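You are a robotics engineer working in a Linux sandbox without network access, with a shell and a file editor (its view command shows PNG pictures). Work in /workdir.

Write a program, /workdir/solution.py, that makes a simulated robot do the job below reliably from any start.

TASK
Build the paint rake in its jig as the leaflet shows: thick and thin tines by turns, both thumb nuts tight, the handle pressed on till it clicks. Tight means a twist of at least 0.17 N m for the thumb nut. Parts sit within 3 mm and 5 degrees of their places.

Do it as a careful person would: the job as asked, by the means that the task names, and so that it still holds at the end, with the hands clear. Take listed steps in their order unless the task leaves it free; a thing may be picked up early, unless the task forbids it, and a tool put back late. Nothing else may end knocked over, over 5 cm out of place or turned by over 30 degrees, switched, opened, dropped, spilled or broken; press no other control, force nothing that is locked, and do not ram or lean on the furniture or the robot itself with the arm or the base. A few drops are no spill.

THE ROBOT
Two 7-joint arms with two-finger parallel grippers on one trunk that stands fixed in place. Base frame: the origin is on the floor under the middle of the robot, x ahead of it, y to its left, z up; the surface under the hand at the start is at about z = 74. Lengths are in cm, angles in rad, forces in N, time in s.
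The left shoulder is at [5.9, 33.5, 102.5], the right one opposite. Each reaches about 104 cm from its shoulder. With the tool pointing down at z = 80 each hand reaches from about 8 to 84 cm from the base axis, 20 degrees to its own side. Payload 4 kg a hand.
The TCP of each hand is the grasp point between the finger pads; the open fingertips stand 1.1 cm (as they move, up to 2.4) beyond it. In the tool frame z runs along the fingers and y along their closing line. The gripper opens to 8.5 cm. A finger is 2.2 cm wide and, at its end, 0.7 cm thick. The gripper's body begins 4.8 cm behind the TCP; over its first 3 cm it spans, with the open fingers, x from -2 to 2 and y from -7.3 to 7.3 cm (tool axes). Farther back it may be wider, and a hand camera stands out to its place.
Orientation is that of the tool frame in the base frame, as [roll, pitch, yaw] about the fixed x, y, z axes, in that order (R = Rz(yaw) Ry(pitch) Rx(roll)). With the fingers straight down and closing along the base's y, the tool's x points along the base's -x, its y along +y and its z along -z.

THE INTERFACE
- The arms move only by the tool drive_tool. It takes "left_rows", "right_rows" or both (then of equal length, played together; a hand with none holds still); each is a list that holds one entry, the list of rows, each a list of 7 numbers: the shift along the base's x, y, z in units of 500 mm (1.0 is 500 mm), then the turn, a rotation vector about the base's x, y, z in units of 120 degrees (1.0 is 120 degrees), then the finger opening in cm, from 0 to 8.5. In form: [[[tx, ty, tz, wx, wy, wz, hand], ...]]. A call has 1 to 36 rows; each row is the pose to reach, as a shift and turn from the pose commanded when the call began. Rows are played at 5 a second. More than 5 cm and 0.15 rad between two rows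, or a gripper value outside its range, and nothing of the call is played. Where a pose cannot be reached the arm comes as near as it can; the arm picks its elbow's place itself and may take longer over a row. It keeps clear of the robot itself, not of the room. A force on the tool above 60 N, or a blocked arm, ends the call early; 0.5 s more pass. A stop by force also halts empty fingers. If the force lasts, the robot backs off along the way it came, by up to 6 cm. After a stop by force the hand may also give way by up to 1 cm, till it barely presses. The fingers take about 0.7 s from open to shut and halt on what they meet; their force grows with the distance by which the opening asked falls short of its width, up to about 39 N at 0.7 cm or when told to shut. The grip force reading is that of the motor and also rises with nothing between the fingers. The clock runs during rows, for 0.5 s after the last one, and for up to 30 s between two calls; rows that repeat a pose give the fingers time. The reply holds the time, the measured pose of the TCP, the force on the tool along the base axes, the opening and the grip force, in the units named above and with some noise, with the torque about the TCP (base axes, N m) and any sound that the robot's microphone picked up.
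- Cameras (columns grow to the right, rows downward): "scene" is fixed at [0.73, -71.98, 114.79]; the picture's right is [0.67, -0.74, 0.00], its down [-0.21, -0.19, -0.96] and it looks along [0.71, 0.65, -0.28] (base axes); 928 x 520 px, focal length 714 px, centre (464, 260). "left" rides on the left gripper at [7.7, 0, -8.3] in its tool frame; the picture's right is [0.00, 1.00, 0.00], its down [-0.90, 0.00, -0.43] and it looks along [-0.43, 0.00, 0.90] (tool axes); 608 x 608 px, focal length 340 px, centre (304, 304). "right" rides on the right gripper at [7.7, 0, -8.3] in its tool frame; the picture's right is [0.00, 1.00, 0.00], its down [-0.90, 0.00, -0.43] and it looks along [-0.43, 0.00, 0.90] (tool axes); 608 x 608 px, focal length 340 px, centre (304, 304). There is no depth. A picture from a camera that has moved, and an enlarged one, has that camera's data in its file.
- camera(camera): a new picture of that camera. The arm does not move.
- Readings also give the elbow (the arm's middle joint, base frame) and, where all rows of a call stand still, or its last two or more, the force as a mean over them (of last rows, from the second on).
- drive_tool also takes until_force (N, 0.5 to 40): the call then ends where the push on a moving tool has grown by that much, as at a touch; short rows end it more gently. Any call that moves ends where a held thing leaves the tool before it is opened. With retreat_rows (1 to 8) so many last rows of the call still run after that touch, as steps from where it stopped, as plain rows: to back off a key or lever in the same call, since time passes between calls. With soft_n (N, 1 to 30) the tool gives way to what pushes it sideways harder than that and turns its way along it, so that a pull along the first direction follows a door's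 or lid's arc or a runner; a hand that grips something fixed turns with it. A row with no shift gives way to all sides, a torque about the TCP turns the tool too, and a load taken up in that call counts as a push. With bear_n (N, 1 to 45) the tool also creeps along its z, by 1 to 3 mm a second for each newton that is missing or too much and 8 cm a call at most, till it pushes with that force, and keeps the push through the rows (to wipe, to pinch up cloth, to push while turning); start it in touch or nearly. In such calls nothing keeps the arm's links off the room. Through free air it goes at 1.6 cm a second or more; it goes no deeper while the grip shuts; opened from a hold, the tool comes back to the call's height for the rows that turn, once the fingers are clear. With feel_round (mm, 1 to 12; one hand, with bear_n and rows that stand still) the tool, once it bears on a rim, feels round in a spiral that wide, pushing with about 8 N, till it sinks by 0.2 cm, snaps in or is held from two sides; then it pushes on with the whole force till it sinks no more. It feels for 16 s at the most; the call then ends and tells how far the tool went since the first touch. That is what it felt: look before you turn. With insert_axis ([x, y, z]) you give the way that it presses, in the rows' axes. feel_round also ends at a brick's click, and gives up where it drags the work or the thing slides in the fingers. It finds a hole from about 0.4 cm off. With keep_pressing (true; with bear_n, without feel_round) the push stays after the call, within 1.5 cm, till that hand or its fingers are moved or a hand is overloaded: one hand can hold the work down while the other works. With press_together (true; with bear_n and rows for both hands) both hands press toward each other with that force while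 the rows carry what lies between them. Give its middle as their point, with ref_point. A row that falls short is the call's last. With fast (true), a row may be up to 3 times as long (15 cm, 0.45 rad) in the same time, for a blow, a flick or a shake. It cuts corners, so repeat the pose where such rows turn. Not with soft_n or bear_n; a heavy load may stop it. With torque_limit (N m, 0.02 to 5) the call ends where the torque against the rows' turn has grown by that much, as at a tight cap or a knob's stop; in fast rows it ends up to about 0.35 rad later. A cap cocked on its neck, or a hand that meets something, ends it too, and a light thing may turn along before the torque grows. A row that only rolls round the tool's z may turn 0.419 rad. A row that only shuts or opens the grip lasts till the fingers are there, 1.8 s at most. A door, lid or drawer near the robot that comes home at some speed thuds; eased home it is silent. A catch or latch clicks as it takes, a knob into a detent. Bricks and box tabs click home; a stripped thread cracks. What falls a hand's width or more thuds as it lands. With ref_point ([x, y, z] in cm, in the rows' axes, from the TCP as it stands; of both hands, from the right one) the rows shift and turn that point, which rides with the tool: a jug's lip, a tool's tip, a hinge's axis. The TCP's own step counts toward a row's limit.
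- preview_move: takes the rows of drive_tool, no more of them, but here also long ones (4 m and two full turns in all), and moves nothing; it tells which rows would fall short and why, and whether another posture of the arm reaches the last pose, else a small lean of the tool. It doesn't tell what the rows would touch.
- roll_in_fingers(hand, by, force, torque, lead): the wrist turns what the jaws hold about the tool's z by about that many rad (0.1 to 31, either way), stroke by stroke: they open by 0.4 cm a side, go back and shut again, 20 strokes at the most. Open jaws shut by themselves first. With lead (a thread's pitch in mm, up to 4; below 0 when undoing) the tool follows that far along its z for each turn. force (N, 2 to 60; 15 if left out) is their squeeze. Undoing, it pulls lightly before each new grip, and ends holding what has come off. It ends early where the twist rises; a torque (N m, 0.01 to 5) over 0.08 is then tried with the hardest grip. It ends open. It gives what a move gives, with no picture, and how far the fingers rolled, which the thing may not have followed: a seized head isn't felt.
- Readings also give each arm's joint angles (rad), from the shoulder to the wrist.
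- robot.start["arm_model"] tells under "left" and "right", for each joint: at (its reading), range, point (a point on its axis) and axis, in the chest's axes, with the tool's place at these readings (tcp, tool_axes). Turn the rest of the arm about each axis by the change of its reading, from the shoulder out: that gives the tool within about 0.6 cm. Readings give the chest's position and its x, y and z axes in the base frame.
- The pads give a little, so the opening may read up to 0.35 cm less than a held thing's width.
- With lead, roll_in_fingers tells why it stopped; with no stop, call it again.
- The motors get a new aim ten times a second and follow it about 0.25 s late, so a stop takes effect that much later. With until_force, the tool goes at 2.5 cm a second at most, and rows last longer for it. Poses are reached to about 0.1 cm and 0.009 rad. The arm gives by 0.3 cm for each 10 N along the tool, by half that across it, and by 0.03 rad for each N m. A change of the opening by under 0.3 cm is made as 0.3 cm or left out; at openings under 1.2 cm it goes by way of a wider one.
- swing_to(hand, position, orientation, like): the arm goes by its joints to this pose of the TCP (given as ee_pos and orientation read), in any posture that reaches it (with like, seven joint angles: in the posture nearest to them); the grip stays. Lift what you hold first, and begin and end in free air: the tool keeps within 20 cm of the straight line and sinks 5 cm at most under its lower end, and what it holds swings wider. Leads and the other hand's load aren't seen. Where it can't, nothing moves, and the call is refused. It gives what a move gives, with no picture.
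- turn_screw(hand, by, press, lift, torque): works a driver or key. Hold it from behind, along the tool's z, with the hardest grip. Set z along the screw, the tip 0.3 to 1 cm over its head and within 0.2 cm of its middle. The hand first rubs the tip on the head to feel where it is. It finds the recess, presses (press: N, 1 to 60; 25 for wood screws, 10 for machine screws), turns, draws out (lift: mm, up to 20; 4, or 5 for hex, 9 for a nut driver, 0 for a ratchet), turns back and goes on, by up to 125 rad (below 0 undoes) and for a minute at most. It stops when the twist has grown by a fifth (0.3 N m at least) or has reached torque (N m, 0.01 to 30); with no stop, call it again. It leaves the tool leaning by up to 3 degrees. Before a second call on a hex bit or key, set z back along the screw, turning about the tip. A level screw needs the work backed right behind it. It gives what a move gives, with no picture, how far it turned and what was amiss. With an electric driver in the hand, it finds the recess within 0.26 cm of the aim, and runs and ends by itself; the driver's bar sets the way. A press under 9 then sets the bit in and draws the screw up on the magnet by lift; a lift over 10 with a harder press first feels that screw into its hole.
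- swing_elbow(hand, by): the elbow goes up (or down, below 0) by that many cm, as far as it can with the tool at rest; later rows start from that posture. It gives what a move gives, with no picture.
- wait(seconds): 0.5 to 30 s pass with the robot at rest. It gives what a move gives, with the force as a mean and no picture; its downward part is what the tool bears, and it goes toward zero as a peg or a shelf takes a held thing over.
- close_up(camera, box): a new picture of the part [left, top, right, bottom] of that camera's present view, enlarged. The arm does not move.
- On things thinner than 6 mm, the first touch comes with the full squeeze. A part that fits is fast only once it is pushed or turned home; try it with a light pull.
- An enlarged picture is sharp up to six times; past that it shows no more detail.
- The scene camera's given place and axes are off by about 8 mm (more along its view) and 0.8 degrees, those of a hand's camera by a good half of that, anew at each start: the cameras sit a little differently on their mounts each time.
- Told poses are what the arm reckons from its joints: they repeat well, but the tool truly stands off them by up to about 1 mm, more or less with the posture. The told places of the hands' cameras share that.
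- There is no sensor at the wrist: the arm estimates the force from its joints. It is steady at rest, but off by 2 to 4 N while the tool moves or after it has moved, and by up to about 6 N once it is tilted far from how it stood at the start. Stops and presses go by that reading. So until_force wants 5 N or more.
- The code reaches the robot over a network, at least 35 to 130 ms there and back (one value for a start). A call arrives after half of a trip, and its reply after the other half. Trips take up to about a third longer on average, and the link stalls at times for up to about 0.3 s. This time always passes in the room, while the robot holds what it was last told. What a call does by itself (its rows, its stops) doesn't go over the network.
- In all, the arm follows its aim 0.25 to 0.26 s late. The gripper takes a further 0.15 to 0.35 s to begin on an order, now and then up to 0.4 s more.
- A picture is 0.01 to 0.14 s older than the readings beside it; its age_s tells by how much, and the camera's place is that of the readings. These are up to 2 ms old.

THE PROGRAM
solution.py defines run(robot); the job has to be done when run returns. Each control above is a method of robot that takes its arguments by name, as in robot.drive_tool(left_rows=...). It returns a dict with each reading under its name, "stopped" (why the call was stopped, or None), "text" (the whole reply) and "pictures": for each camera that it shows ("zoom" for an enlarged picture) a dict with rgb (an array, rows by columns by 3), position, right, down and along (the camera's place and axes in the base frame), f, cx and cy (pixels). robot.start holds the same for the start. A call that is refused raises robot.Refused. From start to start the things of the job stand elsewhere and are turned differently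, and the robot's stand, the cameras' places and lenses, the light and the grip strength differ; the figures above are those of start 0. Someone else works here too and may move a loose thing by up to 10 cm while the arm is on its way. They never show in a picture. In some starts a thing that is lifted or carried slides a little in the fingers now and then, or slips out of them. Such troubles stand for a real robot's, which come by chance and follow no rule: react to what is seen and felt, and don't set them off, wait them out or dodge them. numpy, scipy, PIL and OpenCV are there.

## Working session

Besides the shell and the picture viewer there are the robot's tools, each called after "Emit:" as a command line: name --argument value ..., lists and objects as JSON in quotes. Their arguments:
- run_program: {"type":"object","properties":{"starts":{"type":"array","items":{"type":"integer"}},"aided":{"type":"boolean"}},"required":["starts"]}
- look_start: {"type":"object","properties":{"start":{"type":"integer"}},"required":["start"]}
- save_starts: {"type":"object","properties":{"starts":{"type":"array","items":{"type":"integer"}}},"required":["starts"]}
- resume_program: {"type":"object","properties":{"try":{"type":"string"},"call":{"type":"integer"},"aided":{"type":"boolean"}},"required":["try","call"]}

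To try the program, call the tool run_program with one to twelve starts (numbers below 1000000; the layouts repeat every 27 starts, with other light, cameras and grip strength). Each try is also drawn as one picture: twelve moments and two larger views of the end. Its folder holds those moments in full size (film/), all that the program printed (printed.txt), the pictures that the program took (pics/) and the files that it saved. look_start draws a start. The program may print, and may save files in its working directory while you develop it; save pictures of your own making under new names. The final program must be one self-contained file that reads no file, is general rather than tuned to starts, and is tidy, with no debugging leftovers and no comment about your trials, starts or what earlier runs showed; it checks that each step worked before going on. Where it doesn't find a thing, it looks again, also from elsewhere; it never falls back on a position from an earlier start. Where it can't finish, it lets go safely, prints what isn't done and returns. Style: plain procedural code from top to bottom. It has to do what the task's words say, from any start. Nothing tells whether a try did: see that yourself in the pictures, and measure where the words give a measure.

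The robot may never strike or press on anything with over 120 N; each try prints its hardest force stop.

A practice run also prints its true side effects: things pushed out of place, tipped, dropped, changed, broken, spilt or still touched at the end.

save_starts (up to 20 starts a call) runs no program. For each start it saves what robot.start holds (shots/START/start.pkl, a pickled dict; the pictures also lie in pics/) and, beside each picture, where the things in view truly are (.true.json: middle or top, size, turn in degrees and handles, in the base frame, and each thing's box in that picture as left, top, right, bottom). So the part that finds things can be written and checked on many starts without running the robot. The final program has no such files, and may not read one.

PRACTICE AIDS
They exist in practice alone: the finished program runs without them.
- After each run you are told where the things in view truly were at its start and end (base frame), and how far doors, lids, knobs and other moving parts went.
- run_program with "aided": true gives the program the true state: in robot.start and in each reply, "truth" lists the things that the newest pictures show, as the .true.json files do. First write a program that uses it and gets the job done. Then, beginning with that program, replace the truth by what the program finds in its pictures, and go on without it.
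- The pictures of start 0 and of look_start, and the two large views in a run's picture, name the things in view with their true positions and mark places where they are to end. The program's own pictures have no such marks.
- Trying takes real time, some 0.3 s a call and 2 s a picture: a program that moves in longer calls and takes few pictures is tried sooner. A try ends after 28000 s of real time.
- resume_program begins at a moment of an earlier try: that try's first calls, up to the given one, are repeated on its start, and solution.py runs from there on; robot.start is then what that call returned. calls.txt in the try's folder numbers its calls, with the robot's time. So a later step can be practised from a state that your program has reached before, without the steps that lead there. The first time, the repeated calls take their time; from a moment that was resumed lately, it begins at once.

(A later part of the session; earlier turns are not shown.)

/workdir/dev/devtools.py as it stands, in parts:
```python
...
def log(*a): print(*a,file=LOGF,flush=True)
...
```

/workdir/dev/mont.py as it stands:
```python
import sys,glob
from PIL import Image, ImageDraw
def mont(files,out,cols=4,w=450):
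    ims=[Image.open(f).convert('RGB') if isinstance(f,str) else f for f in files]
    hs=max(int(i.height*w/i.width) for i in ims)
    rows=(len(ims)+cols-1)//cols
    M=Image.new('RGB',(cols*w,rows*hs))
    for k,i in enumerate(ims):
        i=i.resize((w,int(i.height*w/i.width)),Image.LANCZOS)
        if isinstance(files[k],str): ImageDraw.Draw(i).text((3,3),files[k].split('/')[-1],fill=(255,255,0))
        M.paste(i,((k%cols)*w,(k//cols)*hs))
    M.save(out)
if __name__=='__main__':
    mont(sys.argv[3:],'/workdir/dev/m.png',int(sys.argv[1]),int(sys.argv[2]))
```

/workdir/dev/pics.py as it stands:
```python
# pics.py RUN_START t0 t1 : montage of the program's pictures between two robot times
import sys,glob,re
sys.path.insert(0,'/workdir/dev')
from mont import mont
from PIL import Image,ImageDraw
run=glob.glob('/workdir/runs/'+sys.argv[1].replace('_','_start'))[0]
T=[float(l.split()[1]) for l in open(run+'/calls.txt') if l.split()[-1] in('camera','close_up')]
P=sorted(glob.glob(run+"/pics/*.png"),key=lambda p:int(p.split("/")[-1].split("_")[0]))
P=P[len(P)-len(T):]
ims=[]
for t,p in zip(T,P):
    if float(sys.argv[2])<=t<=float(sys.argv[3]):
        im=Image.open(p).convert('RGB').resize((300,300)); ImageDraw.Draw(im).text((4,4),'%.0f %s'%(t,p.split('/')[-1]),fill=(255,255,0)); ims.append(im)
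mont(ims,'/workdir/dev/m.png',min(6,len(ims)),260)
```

```bash
cd /workdir && awk '/===== screw/{f=1} f' runs/045_start114/log.txt | grep -v "stock \(thi\|leaf\|board\|rack\|spine\|clamp\)" | cut -c1-210 | head -120
```

```text
===== screw a thumb nut on (-10.2,)
t654 look nut p [ 75.68 -26.24  75.07] d [ 0.01 -0.02  0.11] rot [-1.67  1.87 -0.01] s0.85 n0 #73
t655 look nut p [ 75.67 -26.24  75.08] d [-0.    0.    0.01] rot [-0.61  0.58 -0.1 ] s0.87 n0 #74
  grasp right nut colour [np.float32(0.89)] cost 0.2 z [-0. -0. -1.] tips [-0.   -0.    0.24] gap 4.1
  call drive_tool {'until_force': 10} t 659.5 right [ 75.69 -26.23  77.65] F [-1.1 -1.2  0.8] op 4.13  []
t662 hold nut p [ 75.7  -26.19  78.1 ] d [0.07 0.03 0.05] rot [ 0.04  0.33 -0.  ] s0.86 n0 #75
t666 look spine p [54.49  2.4  79.68] d [-0.01 -0.05  0.  ] rot [-0.   -0.02 -0.16] s0.79 n0 #76
t668 look spine p [54.52  2.4  79.67] d [ 0.03  0.   -0.  ] rot [-0.    0.19 -0.09] s0.81 n0 #77
t670 hold nut p [64.66  2.04 84.63] d [-0.01 -0.    0.02] rot [ 0.06  0.28 -0.  ] s0.86 n0 #78
  call drive_tool {'until_force': 8} t 674.4 right [64.76  2.1  86.59] F [-0.4 -0.3  6.2] op 2.45  []
short 0.9 [0.07 0.09 0.9 ] [-0.4 -0.3  6.2]
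  call roll_in_fingers {'hand': 'right', 'by': 12.566370614359172, 'force': 15, 'torque': 0.26, 'lead': 1.0} t 733.8 right [64.8   2.16 86.4 ] F [ 0.1 -0.6  0.8] op 3.72  ['fingers rolled: 12.566', 'strokes: 6'
t734 look nut p [64.79  2.21 83.67] d [ 0.    0.08 -0.08] rot [-0.01 -0.02  0.  ] s0.86 n0 #79
  call roll_in_fingers {'hand': 'right', 'by': 12.566370614359172, 'force': 15, 'torque': 0.26, 'lead': 1.0} t 784.0 right [64.85  2.21 86.31] F [-0.8 -0.8  1.5] op 3.6  ['fingers rolled: 12.566', 'strokes: 5']
t784 look nut p [64.81  2.14 83.47] d [ 0.02 -0.07  0.01] rot [ 0.   -0.06  0.  ] s0.85 n0 #80
  call roll_in_fingers {'hand': 'right', 'by': 3.1423338823081366, 'force': 15, 'torque': 0.26, 'lead': 1.0} t 806.2 right [64.79  2.21 86.09] F [-0.6  0.6  0.5] op 3.6  ['fingers rolled: 3.142', 'strokes: 2']
t806 look nut p [64.69  2.08 83.43] d [-0.12 -0.06  0.  ] rot [-0.01 -0.1   0.  ] s0.85 n0 #81
===== screw a thumb nut on (10.2,)
t815 look nut p [ 82.08 -34.36  74.6 ] d [-0.27 -0.26 -0.  ] rot [ 0.04  0.03 -0.21] s0.53 n0 #82
MISHAP t815 no room to grip the thumb nut
  closer handle [54.88 -6.06 77.92] 4.2 5 [(array([54.9, -6. , 81.7]), np.float64(0.64)), (array([56.1, -5.6, 75. ]), np.float64(0.42))]
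  closer nut [ 83.09 -34.09  75.31] 4.2 5 [(array([ 82.5, -33.9,  75.1]), np.float64(0.81))]
  stock jig [54.79  2.3  73.74] [0. 0. 1.] yaw178 s0.79
  stock nut [64.87  1.89 83.24] [0.   0.01 1.  ] yaw-25 s0.85
  stock handle [54.88 -6.04 81.72] [ 0. -0. -1.] yaw-13 s0.64
  stock nut [ 82.48 -33.94  75.09] [ 1.   -0.04 -0.  ] yaw-93 s0.81
t954 look nut p [ 82.48 -33.93  75.13] d [-0.    0.02  0.04] rot [-0.01 -0.2   0.29] s0.81 n0 #83
t955 look nut p [ 82.49 -33.94  75.27] d [ 0.01 -0.01  0.14] rot [-0.07 -0.41 -0.81] s0.80 n0 #84
  grasp right nut colour [np.float32(0.89)] cost 4.9 z [ 0.21 -0.21 -0.96] tips [0.49 0.11 1.28] gap 4.1
  call drive_tool {'until_force': 10} t 958.1 right [ 83.31 -33.63  77.17] F [ 0.9  0.9 -0.2] op 4.03  []
t961 hold nut p [ 82.53 -33.94  78.24] d [ 0.02 -0.05  0.01] rot [-0.08 -0.46  0.37] s0.84 n0 #85
  put down nut from [ 82.53 -33.94  78.24] at [ 68.26 -43.34  74.99] z [-0.26 -0.44 -0.86]
  call drive_tool {'until_force': 6} t 968.7 right [ 69.12 -41.6   77.58] F [ 2.1 -2.5  1.5] op 2.45  []
t973 look nut p [ 68.19 -43.36  76.19] d [ 0.03 -0.08  0.  ] rot [-0.26 -0.15 -0.02] s0.20 n0 #86
MISHAP t973 the thumb nut is not where it was
  stock jig [54.64  2.35 73.89] [0. 0. 1.] yaw178 s0.79
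  stock nut [64.74  1.92 83.37] [0.   0.01 1.  ] yaw-25 s0.85
  stock handle [54.85 -6.03 81.75] [-0.  0. -1.] yaw20 s0.74
  stock nut [ 69.01 -42.13  75.  ] [-0.02  0.02  1.  ] yaw-2 s0.79
t1056 look nut p [ 69.06 -42.16  75.07] d [ 0.05 -0.03  0.07] rot [ 0.57  0.75 -0.17] s0.85 n0 #87
t1057 look nut p [ 69.05 -42.07  75.02] d [-0.02  0.09 -0.04] rot [0.24 0.09 0.29] s0.75 n0 #88
  grasp right nut colour [np.float32(0.9)] cost 0.2 z [-0. -0. -1.] tips [ 0.02 -0.09  0.29] gap 4.1
  call drive_tool {'until_force': 10} t 1061.1 right [ 69.09 -42.06  77.66] F [ 1.6 -0.1  0.6] op 4.03  []
t1064 hold nut p [ 69.04 -42.08  78.  ] d [0.   0.03 0.01] rot [0.13 0.13 0.  ] s0.75 n0 #89
t1071 look spine p [54.42  2.33 79.64] d [-0.13  0.06  0.  ] rot [-0.    0.01 -0.09] s0.73 n0 #90
t1073 look spine p [54.41  2.29 79.66] d [-0.01 -0.04  0.03] rot [ 0.15  0.13 -0.32] s0.82 n0 #91
t1074 hold nut p [44.24  2.84 84.73] d [-0.01  0.    0.01] rot [ 0.04 -0.05  0.  ] s0.74 n0 #92
  call drive_tool {'until_force': 8} t 1081.7 right [44.34  2.82 86.19] F [3.4 1.6 1.1] op 2.47  []
short 0.41 [ 0.05 -0.03  0.41] [3.4 1.6 1.1]
  call roll_in_fingers {'hand': 'right', 'by': 12.566370614359172, 'force': 15, 'torque': 0.26, 'lead': 1.0} t 1130.6 right [44.25  2.7  86.13] F [ 0.1  0.5 -0.6] op 3.79  ['fingers rolled: 12.566', 'strokes: 5
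t1131 look nut p [44.23  2.64 83.27] d [-0.07 -0.13 -0.07] rot [ 0.08 -0.12 -0.  ] s0.80 n0 #93
  call roll_in_fingers {'hand': 'right', 'by': 12.566370614359172, 'force': 15, 'torque': 0.26, 'lead': 1.0} t 1193.8 right [44.28  2.67 85.81] F [ 0.  -0.9 -0.3] op 3.79  ['fingers rolled: 12.566', 'strokes: 5
t1194 look nut p [44.24  2.63 83.29] d [ 0.01 -0.01  0.21] rot [ 0.02 -0.07  0.  ] s0.79 n0 #94
  call roll_in_fingers {'hand': 'right', 'by': 3.1423338823081366, 'force': 15, 'torque': 0.26, 'lead': 1.0} t 1221.7 right [44.3   2.67 85.88] F [ 0.5 -0.1  0.3] op 3.79  ['fingers rolled: 3.142', 'strokes: 3'
t1222 look nut p [44.29  2.65 83.31] d [0.05 0.02 0.07] rot [-0.03 -0.04 -0.  ] s0.80 n0 #95
===== tighten the thumb nuts ()
t1232 look nut p [64.59  2.03 83.08] d [-0.14  0.1  -0.29] rot [-0.05 -0.06  0.  ] s0.75 n0 #96
  call drive_tool {'until_force': 10} t 1235.9 right [64.63  2.   85.75] F [0.6 1.3 0.3] op 4.27  []
  call roll_in_fingers {'hand': 'right', 'by': 4.71238898038469, 'force': 15, 'torque': 0.26, 'lead': 1.0} t 1256.6 right [64.76  2.12 85.69] F [ 0.  -0.4  0.4] op 3.79  ['fingers rolled: 4.712', 'strokes: 3']
t1257 look nut p [64.81  2.06 83.33] d [0.21 0.03 0.33] rot [0.06 0.03 0.  ] s0.85 n0 #97
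tighten -10.2 set() set() 5.25 height 0.34
t1266 look nut p [44.36  2.72 83.13] d [ 0.07  0.07 -0.18] rot [-0.05  0.09 -0.  ] s0.81 n0 #98
  call drive_tool {'until_force': 10} t 1268.5 right [44.37  2.7  85.75] F [ 0.  -0.4  1.3] op 4.27  []
  call roll_in_fingers {'hand': 'right', 'by': 4.71238898038469, 'force': 15, 'torque': 0.26, 'lead': 1.0} t 1290.2 right [44.33  2.75 85.71] F [-0.3  0.3  0.4] op 3.79  ['fingers rolled: 4.712', 'strokes: 3']
t1290 look nut p [44.4   2.73 83.24] d [0.04 0.02 0.19] rot [-0.   -0.03  0.  ] s0.78 n0 #99
tighten 10.2 set() set() 5.25 height 0.11
t1296 look nut p [64.83  2.12 83.3 ] d [ 0.02  0.06 -0.03] rot [-0.01  0.05  0.  ] s0.85 n0 #100
  call drive_tool {'until_force': 10} t 1299.5 right [64.91  2.15 86.14] F [ 0.1 -0.5  1.6] op 4.27  []
  call roll_in_fingers {'hand': 'right', 'by': 4.71238898038469, 'force': 15, 'torque': 0.26, 'lead': 1.0} t 1321.7 right [64.81  2.11 85.89] F [0.  0.  0.3] op 3.77  ['fingers rolled: 4.712', 'strokes: 3']
t1322 look nut p [64.87  2.03 83.27] d [ 0.05 -0.09  0.05] rot [ 0.08 -0.03  0.  ] s0.85 n0 #101
tighten -10.2 set() set() 6.0 height 0.28
t1329 look nut p [44.47  2.75 83.26] d [0.07 0.02 0.01] rot [ 0.01 -0.02  0.  ] s0.81 n0 #102
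  call drive_tool {'until_force': 10} t 1331.8 right [44.44  2.72 85.93] F [ 0.4 -0.2  0.3] op 4.37  []
  call roll_in_fingers {'hand': 'right', 'by': 4.71238898038469, 'force': 15, 'torque': 0.26, 'lead': 1.0} t 1353.2 right [44.43  2.84 85.97] F [0.7 0.6 0.7] op 3.72  ['fingers rolled: 4.712', 'strokes: 3']
t1353 look nut p [44.5   2.78 83.26] d [0.03 0.03 0.07] rot [-0.   -0.03  0.  ] s0.78 n0 #103
tighten 10.2 set() set() 6.0 height 0.12
t1362 look nut p [64.83  2.08 83.2 ] d [-0.04  0.05 -0.07] rot [ 0.02 -0.   -0.  ] s0.87 n0 #104
  call drive_tool {'until_force': 10} t 1364.9 right [64.8   2.09 85.83] F [0.  0.2 1.6] op 4.32  []
  call roll_in_fingers {'hand': 'right', 'by': 4.71238898038469, 'force': 15, 'torque': 0.26, 'lead': 1.0} t 1386.2 right [64.72  2.06 85.8 ] F [ 2.2 -1.3  0. ] op 3.77  ['fingers rolled: 4.712', 'strokes: 3']
t1386 look nut p [64.77  2.04 83.21] d [-0.06 -0.04  0.08] rot [ 0.03 -0.06  0.  ] s0.83 n0 #105
tighten -10.2 set() set() 6.75 height 0.22
t1392 look nut p [44.45  2.8  84.16] d [-0.05  0.02  0.91] rot [-0.15  0.09  0.  ] s0.77 n0 #106
  call drive_tool {'until_force': 10} t 1394.0 right [44.47  2.81 86.85] F [1.2 0.6 0.1] op 4.27  []
  call roll_in_fingers {'hand': 'right', 'by': 4.71238898038469, 'force': 15, 'torque': 0.26, 'lead': 1.0} t 1415.4 right [44.47  2.81 86.87] F [ 0.6 -2.6  2.8] op 3.79  ['fingers rolled: 4.712', 'strokes: 3']
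t1415 look nut p [44.52  2.75 84.34] d [ 0.07 -0.06  0.25] rot [ 0.05  0.12 -0.  ] s0.74 n0 #107
tighten 10.2 set() set() 6.75 height 1.2
t1422 look nut p [64.61  2.07 82.87] d [-0.16  0.04 -0.34] rot [-0.04 -0.06 -0.  ] s0.70 n0 #108
  call drive_tool {'until_force': 10} t 1424.3 right [64.53  2.11 85.49] F [0.4 0.6 1.5] op 4.27  []
  call roll_in_fingers {'hand': 'right', 'by': 4.71238898038469, 'force': 15, 'torque': 0.26, 'lead': 1.0} t 1446.2 right [64.76  2.1  85.57] F [ 1.  -1.  -0.6] op 3.72  ['fingers rolled: 4.712', 'strokes: 3']
t1446 look nut p [64.85  2.05 83.11] d [ 0.24 -0.02  0.32] rot [ 0.07  0.05 -0.  ] s0.84 n0 #109
tighten -10.2 set() set() 7.5 height 0.12
t1455 look nut p [44.27  2.97 84.45] d [-0.26  0.23  0.11] rot [-0.1  -0.07 -0.  ] s0.41 n0 #110
MISHAP t1455 a nut is not seen on its stud
  call swing_elbow {'hand': 'left', 'by': 4.266273219494494} t 1552.3 left [87.32 22.28 90.39] F [ 4.1  3.2 -2.7] op 8.52  []
  closer nut [96.17 11.71 82.2 ] 4.2 5 []
  closer nut [ 87.39 -52.07  75.35] 4.2 5 [(array([ 90.6, -53.4,  75.2]), np.float64(0.6)), (array([ 90.6, -53.4,  75.2]), np.float64(0.6)), (array([ 84.3, -52.7,  76.1]), np.float64(0.49)), (array([ 84.2, -53.
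  closer nut [65.26 51.98 74.69] 4.2 1 []
  closer nut [44.53  2.75 76.04] 13.2 5 [(array([43.5,  6.7, 77.1]), np.float64(0.6)), (array([44.7,  2.8, 84.3]), np.float64(0.5))]
  stock jig [54.63  2.36 73.89] [0. 0. 1.] yaw178 s0.79
  stock nut [64.84  2.04 83.12] [0. 0. 1.] yaw-25 s0.84
  stock handle [54.88 -6.07 81.82] [ 0.  0. -1.] yaw-4 s0.79
MISHAP t1615 no thumb nut is found where a hand can grip it
  closer nut [ 87.27 -52.22  75.3 ] 4.2 5 [(array([ 89.3, -53.3,  75.8]), np.float64(0.64)), (array([ 89.3, -53.3,  75.8]), np.float64(0.64)), (array([ 85.1, -52.7,  74.9]), np.float64(0.6)), (array([ 85.1, -52
  stock jig [54.65  2.37 73.96] [0. 0. 1.] yaw178 s0.79
  stock nut [64.86  2.06 83.2 ] [0. 0. 1.] yaw-25 s0.84
  stock handle [54.86 -6.05 81.84] [ 0.  0. -1.] yaw11 s0.76
  stock nut [ 89.34 -53.29  75.82] [ 0.02 -0.99 -0.14] yaw1 s0.64
t1725 look nut p [ 89.24 -53.39  75.82] d [-0.1  -0.1  -0.01] rot [ 0.17  0.03 -0.58] s0.49 n0 #111
MISHAP t1725 the thumb nut is not where it was
  closer nut [104.48  10.45  74.88] 4.2 1 []
  closer nut [ 84.8  -57.48  75.24] 4.2 5 [(array([ 85. , -52.9,  74.5]), np.float64(0.7)), (array([ 84.2, -60.8,  73.3]), np.float64(0.53)), (array([ 84.2, -60.8,  73.3]), np.float64(0.53)), (array([ 87.7, -55
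  stock jig [54.7   2.45 74.  ] [0. 0. 1.] yaw178 s0.79
  stock nut [64.88  2.19 83.27] [-0.  0.  1.] yaw-25 s0.84
  stock handle [54.88 -6.06 81.81] [-0.  0. -1.] yaw-1 s0.73
  stock nut [ 85.04 -52.86  74.52] [ 0.02 -1.   -0.08] yaw1 s0.70
MISHAP t1841 no thumb nut is found where a hand can grip it
  closer nut [88.84 13.16 85.19] 4.2 5 []
  call swing_elbow {'hand': 'right', 'by': 4.724259275316895} t 1962.7 right [ 79.51 -47.93  85.98] F [-0.3 -0.1 -1.4] op 8.52  []
  closer nut [ 84.89 -58.01  74.97] 4.2 5 [(array([ 84.1, -61.1,  73.8]), np.float64(0.54)), (array([ 83.9, -58. ,  74.2]), np.float64(0.5)), (array([ 87.6, -56.1,  73.9]), np.float64(0.5)), (array([ 87.6, -56.
  closer nut [ 85.05 -53.46  76.04] 13.2 5 [(array([ 76.4, -65.4,  74.4]), np.float64(0.72)), (array([ 78. , -52.8,  75.7]), np.float64(0.64)), (array([ 88.8, -54.1,  75.2]), np.float64(0.6)), (array([ 88.8, -5
```

```bash
cd /workdir && sed -n 196,225p runs/045_start118/log.txt | grep -v "stock \(thi\|leaf\|rack\|spine\)" | cut -c1-240;  python3 dev/pics.py 045_118 565 572; cp dev/m.png dev/r0.png; python3 dev/pics.py 045_118 678 684; cp dev/m.png dev/r1.png; python3 - <<'EOF'
from PIL import Image
a=Image.open('/workdir/dev/r0.png');b=Image.open('/workdir/dev/r1.png')
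W=Image.new('RGB',(a.width+b.width,a.height));W.paste(a,(0,0));W.paste(b,(a.width,0));W.resize((W.width*3//2,W.height*3//2)).save('/workdir/dev/r0.png')
EOF
python3 dev/pics.py 045_114 1050 1460
```

```text
  stock clamp [ 70.09 -20.25  74.87] [0.01 0.   1.  ] yaw92 s0.75
  stock handle [52.07 -9.   81.87] [-0.01 -0.   -1.  ] yaw-17 s0.73
  stock nut [ 75.75 -13.02  74.86] [0.01 0.   1.  ] yaw-3 s0.72
  stock nut [60.61  9.61 75.2 ] [ 0.75  0.64 -0.17] yaw-59 s0.71
t680 look clamp p [ 70.1  -20.18  74.89] d [0.01 0.07 0.02] rot [ 0.1  -0.04 -0.12] s0.86 n0 #71
t682 look clamp p [ 70.13 -20.19  74.89] d [ 0.03 -0.01 -0.  ] rot [-0.01 -0.17  0.02] s0.87 n0 #72
  grasp right clamp colour [np.float32(0.89)] cost 0.3 z [-0.01  0.   -1.  ] tips [0.01 0.03 0.18] gap 4.2
  call drive_tool {'until_force': 10} t 687.0 right [ 70.45 -20.17  78.2 ] F [-0.5 -0.3  8.3] op 4.35  []
  call drive_tool {} t 690.4 right [ 70.12 -20.19  78.39] F [-0.7 -0.5 -0.4] op 1.2 stopped in row 1 (right hand): the force on the tool passed  ['stopped in row 1 (right hand): the force on the tool passed its limit at 60 N (the readings a
MISHAP t695 the fingers missed the clamp bar
  closer nut [ 75.84 -12.88  75.45] 4.2 5 [(array([ 75.8, -12.9,  74.9]), np.float64(0.78))]
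  stock board [ 67.52 -21.62  73.92] [-0. -0.  1.] yaw93 s0.65
  stock jig [50.96  2.26 74.06] [0. 0. 1.] yaw40 s0.81
  stock clamp [ 70.18 -20.23  74.86] [-0.01 -0.    1.  ] yaw93 s0.78
  stock handle [52.06 -9.   81.82] [ 0.  0. -1.] yaw14 s0.82
  stock nut [ 73.83 -20.22  74.82] [-0.06 -0.03  1.  ] yaw6 s0.72
  stock nut [ 75.81 -12.88  74.9 ] [-0.   -0.02  1.  ] yaw-6 s0.78
```

View /workdir/dev/r0.png

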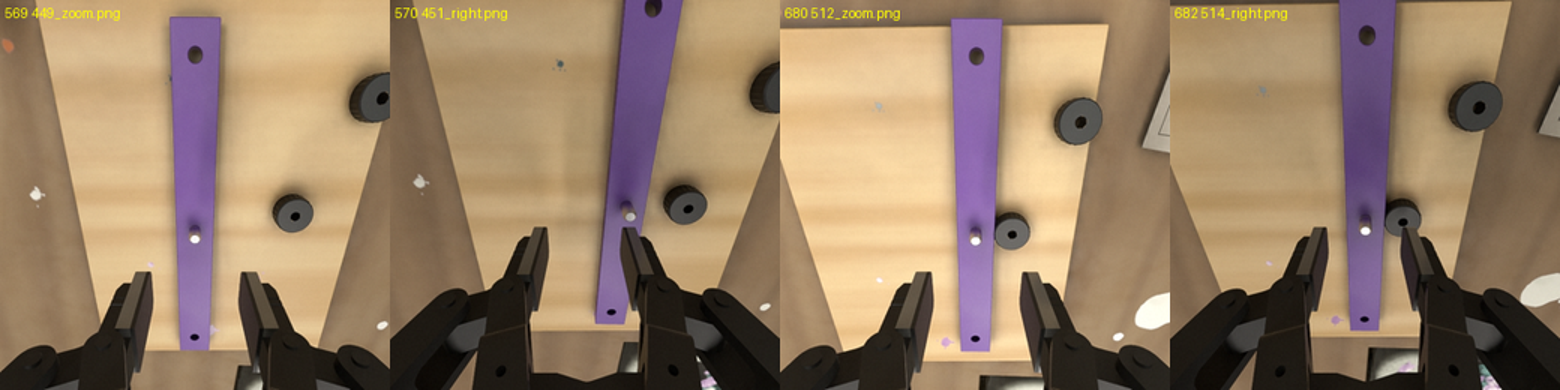

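View /workdir/dev/m.png

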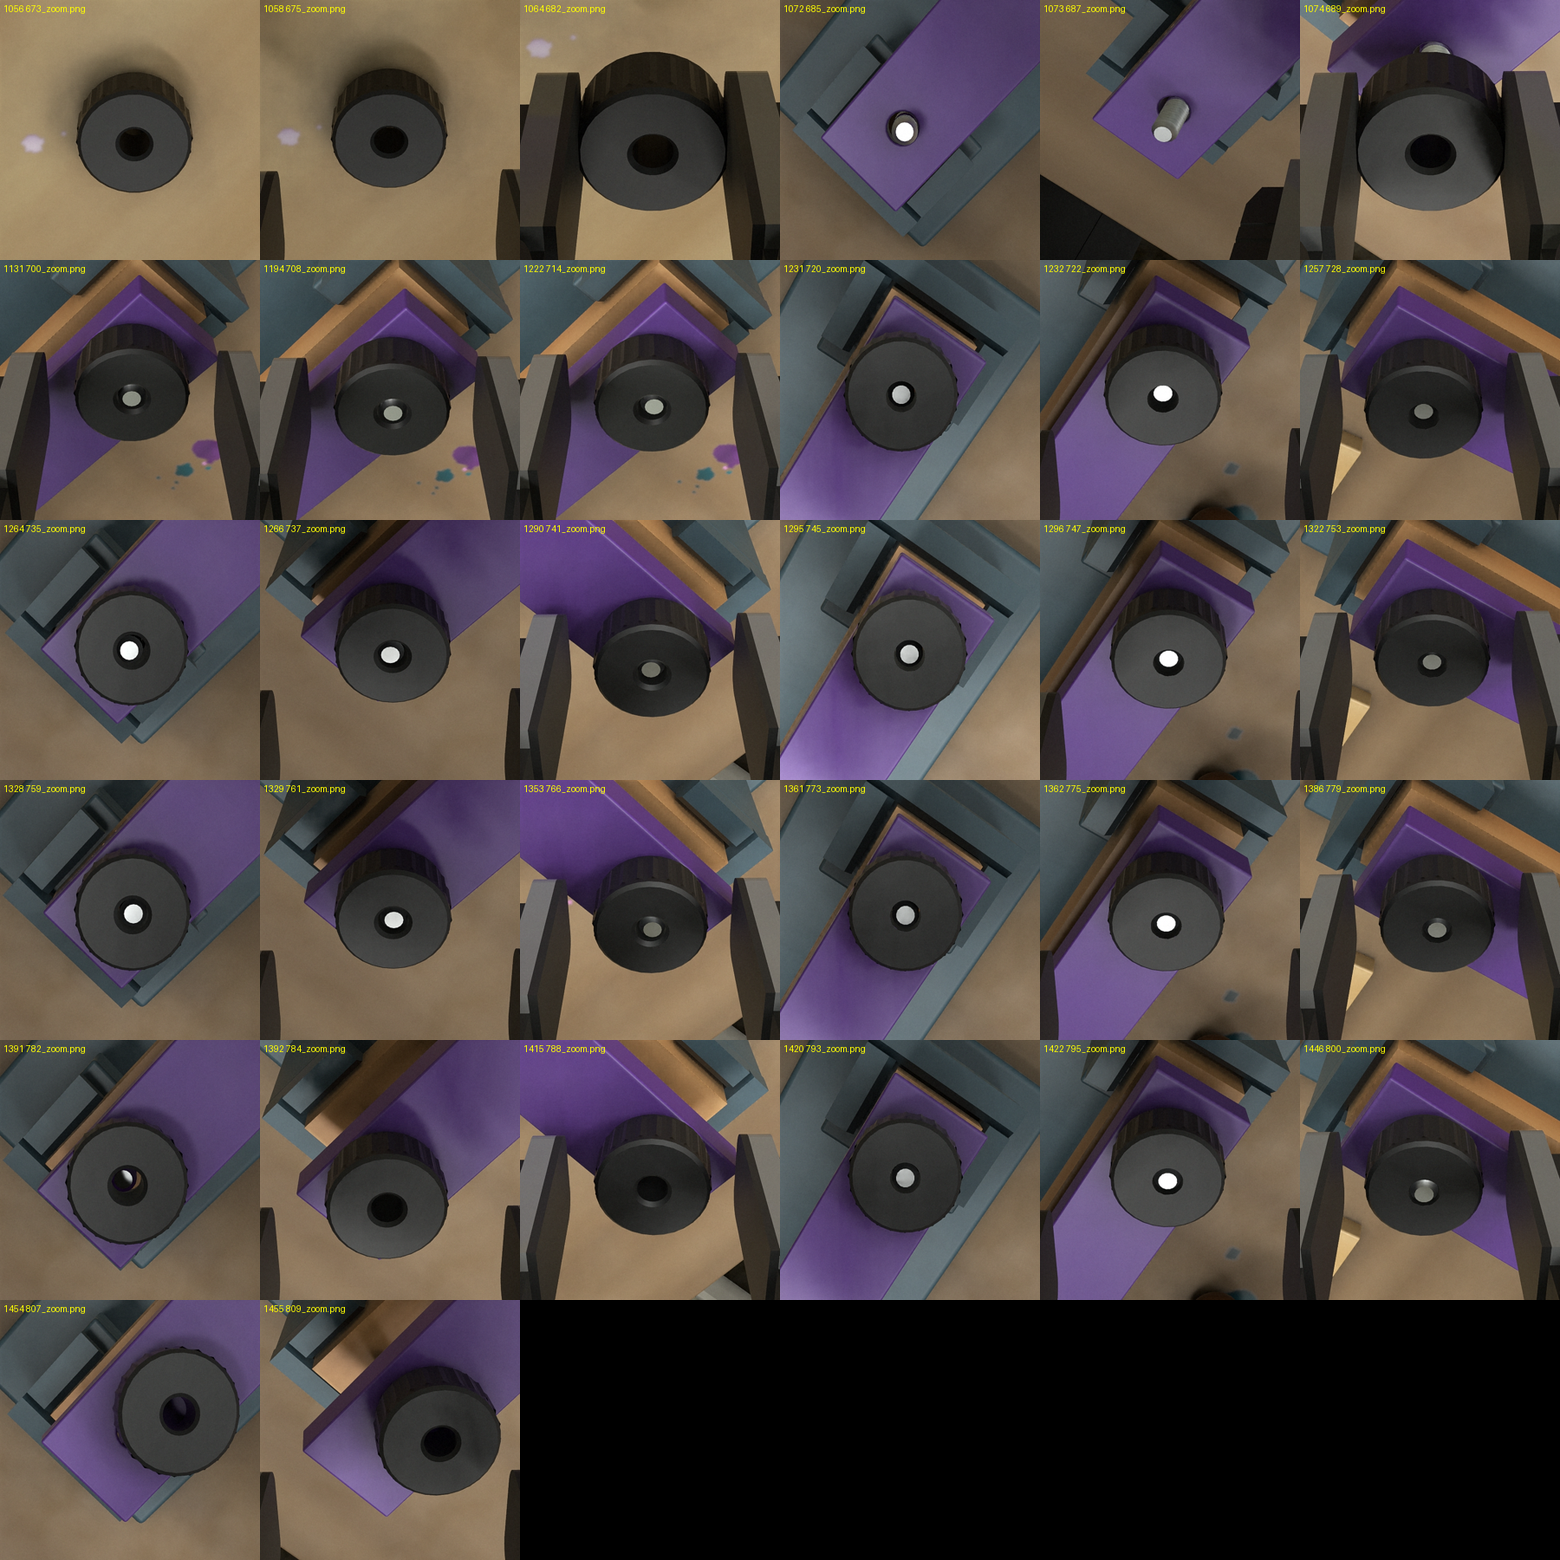

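```bash
cd /workdir && python3 - <<'EOF'
import glob,re
for f in sorted(glob.glob('runs/0[234]*/log.txt')):
    L=open(f).read().split('\n'); out=[]; on=False; ev=''
    for l in L:
        if l.startswith('====='): on='nut' in l
        if on and l.startswith('short'): out.append(ev+l.split()[1]); ev=''
        if on and 'put down nut' in l: ev+='P'
        if on and ('SABOTAGE nut' in l or 'nut slipped' in l): ev+='D'
    if any(not o[0].isdigit() or float(o)<0.58 for o in out): print(f[5:-8],out,'|',[l[:60] for l in L if l.startswith('MISHAP') and 'nut' in l and 'slipped' not in l][:3], [l for l in L if l.startswith('tighten')][-1:])
EOF
```

```text
028_start43 ['0.56', '0.69'] | [] ['tighten 10.2 {10.2, -10.2} {10.2, -10.2} 5.72 height 0.11']
029_start45 ['0.66', 'DD0.68'] | [] ['tighten -10.2 {10.2, -10.2} {10.2, -10.2} 6.04 height 0.09']
029_start46 ['DD0.56', '0.7'] | [] ['tighten -10.2 {10.2, -10.2} {10.2, -10.2} 6.04 height -0.07']
029_start47 ['DDDD0.72', '0.64'] | [] ['tighten -10.2 {10.2, -10.2} {10.2, -10.2} 6.05 height 0.1']
029_start48 ['DDDD0.62', 'DD0.67'] | [] ['tighten -10.2 {10.2, -10.2} {10.2, -10.2} 6.02 height 0.08']
031_start58 ['0.51', '0.61'] | [] ['tighten -10.2 {10.2, -10.2} {10.2, -10.2} 6.3 height -0.03']
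032_start49 ['0.54', '0.95', '0.65'] | ['MISHAP t946 a nut is not down on the clamp bar'] ['tighten -10.2 {10.2, -10.2} {10.2, -10.2} 6.38 height 0.0']
032_start51 ['0.62', '0.57'] | ['MISHAP t898 a nut is not down on the clamp bar'] ['tighten -10.2 {10.2, -10.2} {10.2, -10.2} 5.93 height 0.0']
032_start52 ['0.53', '0.67'] | [] ['tighten -10.2 {10.2, -10.2} {10.2, -10.2} 6.01 height 0.0']
032_start63 ['0.65', '0.54'] | [] ['tighten -10.2 {10.2, -10.2} {10.2, -10.2} 6.07 height 0.1']
038_start60 ['D0.73', '0.61'] | [] ['tighten -10.2 {10.2, -10.2} {10.2, -10.2} 6.25 height 0.08']
042_start84 ['0.74', '0.5'] | ['MISHAP t924 the nut is not where it was'] ['tighten -10.2 {10.2, -10.2} {10.2, -10.2} 6.01 height 0.13']
042_start86 ['0.53', '0.75'] | ['MISHAP t964 no room to grip the nut'] ['tighten -10.2 {10.2, -10.2} {10.2, -10.2} 5.91 height -0.09']
042_start92 ['P0.51', '0.68'] | ['MISHAP t747 the nut is not where it was', 'MISHAP t821 the place of the nut is out of reach'] ['tighten -10.2 {10.2, -10.2} {10.2, -10.2} 5.91 height -0.05']
045_start108 ['0.58', 'P0.67'] | [] ['tighten -10.2 {10.2, -10.2} {10.2, -10.2} 6.09 height -0.02']
045_start114 ['0.9', 'P0.41'] | ['MISHAP t815 no room to grip the thumb nut', 'MISHAP t973 the thumb nut is not where it was', 'MISHAP t1455 a nut is not seen on its stud'] ['tighten -10.2 set() set() 7.5 height 0.12']
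045_start118 ['0.68', 'P0.54'] | [] ['tighten -10.2 {10.2, -10.2} {10.2, -10.2} 6.27 height 0.13']
```

```bash
cd /workdir && python3 - <<'EOF'
import sys,glob
sys.path.insert(0,'dev')
from PIL import Image
import numpy as np
run='runs/045_start114'
T=[float(l.split()[1]) for l in open(run+'/calls.txt') if l.split()[-1] in('camera','close_up')]
P=sorted(glob.glob(run+"/pics/*.png"),key=lambda p:int(p.split("/")[-1].split("_")[0])); P=P[len(P)-len(T):]
W=Image.new('RGB',(1500,1000))
for i,t0 in enumerate((655,662,955,1057.5,1064,961)):
    k=int(np.argmin(abs(np.array(T)-t0))); a=np.array(Image.open(P[k]).convert('RGB')).astype(float)
    a=255*(a/255)**0.5
    W.paste(Image.fromarray(a.astype(np.uint8)).crop((54,54,554,554)),(500*(i%3),500*(i//3)))
W.save('dev/m.png')
EOF
```

```text
(no output)
```

View /workdir/dev/m.png

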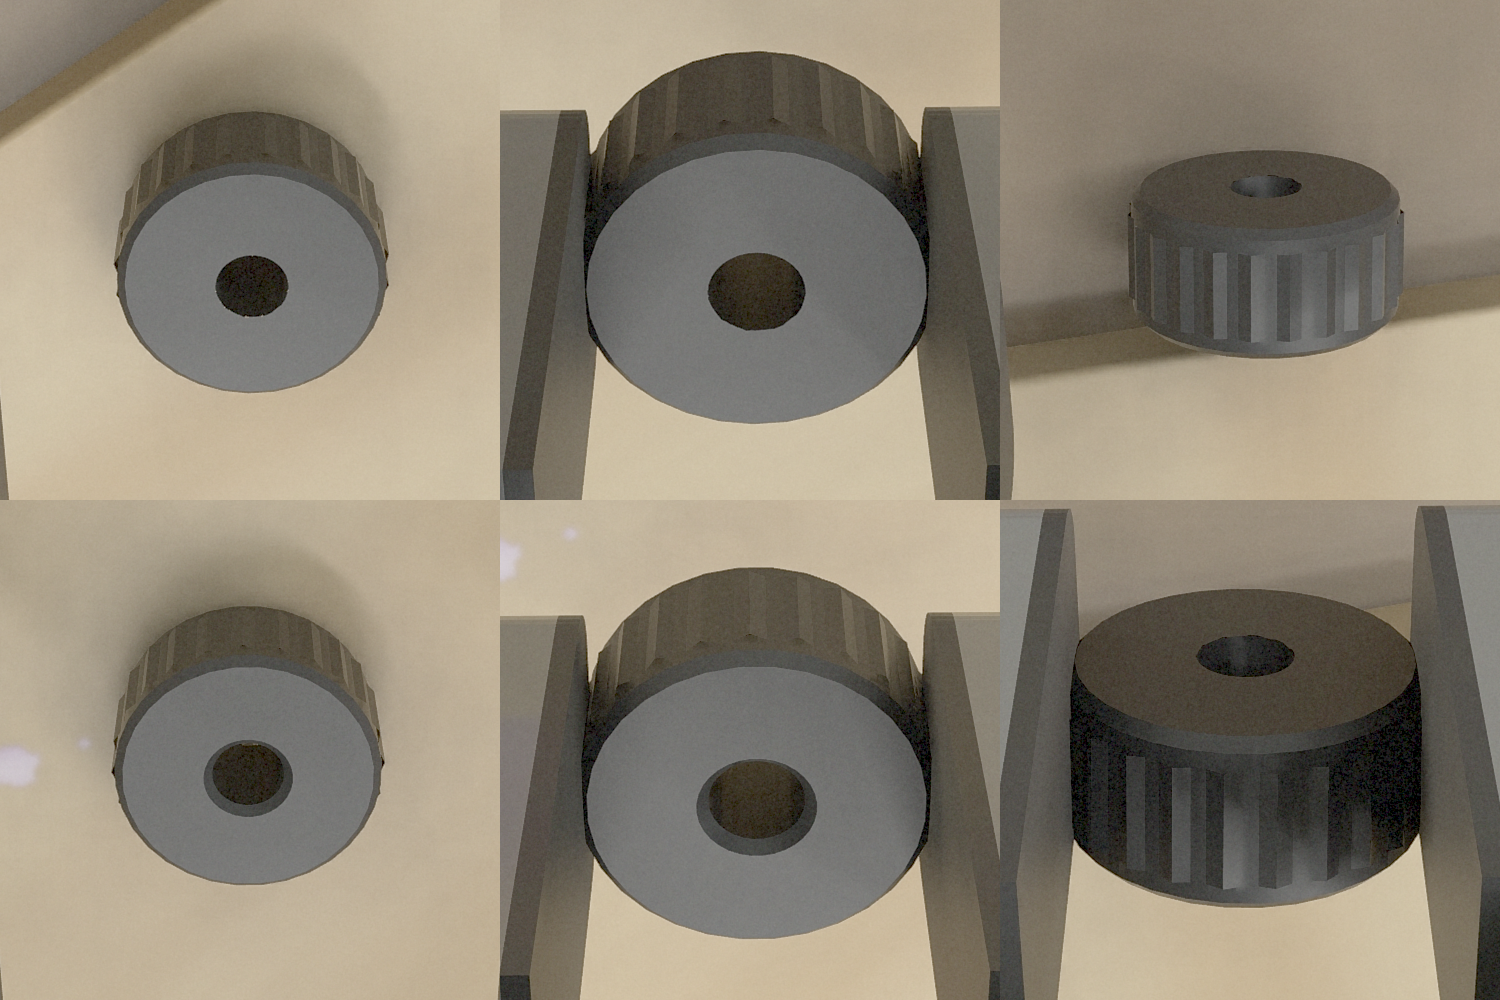

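```bash
cd /workdir; wc -l src/*.py; cat dev/build.sh
```

```text
   11 src/00_head.py
  228 src/10_motion.py
  206 src/20_camera.py
  118 src/22_shapes.py
  111 src/23_fit.py
  235 src/24_search.py
  110 src/30_clear.py
  179 src/35_survey.py
  342 src/40_pick.py
  123 src/50_seat.py
  118 src/55_fasten.py
  117 src/60_jig.py
  144 src/70_job.py
 2042 total
#!/bin/bash
# build.sh [run.py]: dev build ; build.sh final: strips #D lines
cd /workdir
if [ "$1" = final ]; then cat src/*.py | grep -v '#D$' > solution.py; else cat src/*.py dev/devtools.py $1 > solution.py; fi
python3 -m py_compile solution.py
```

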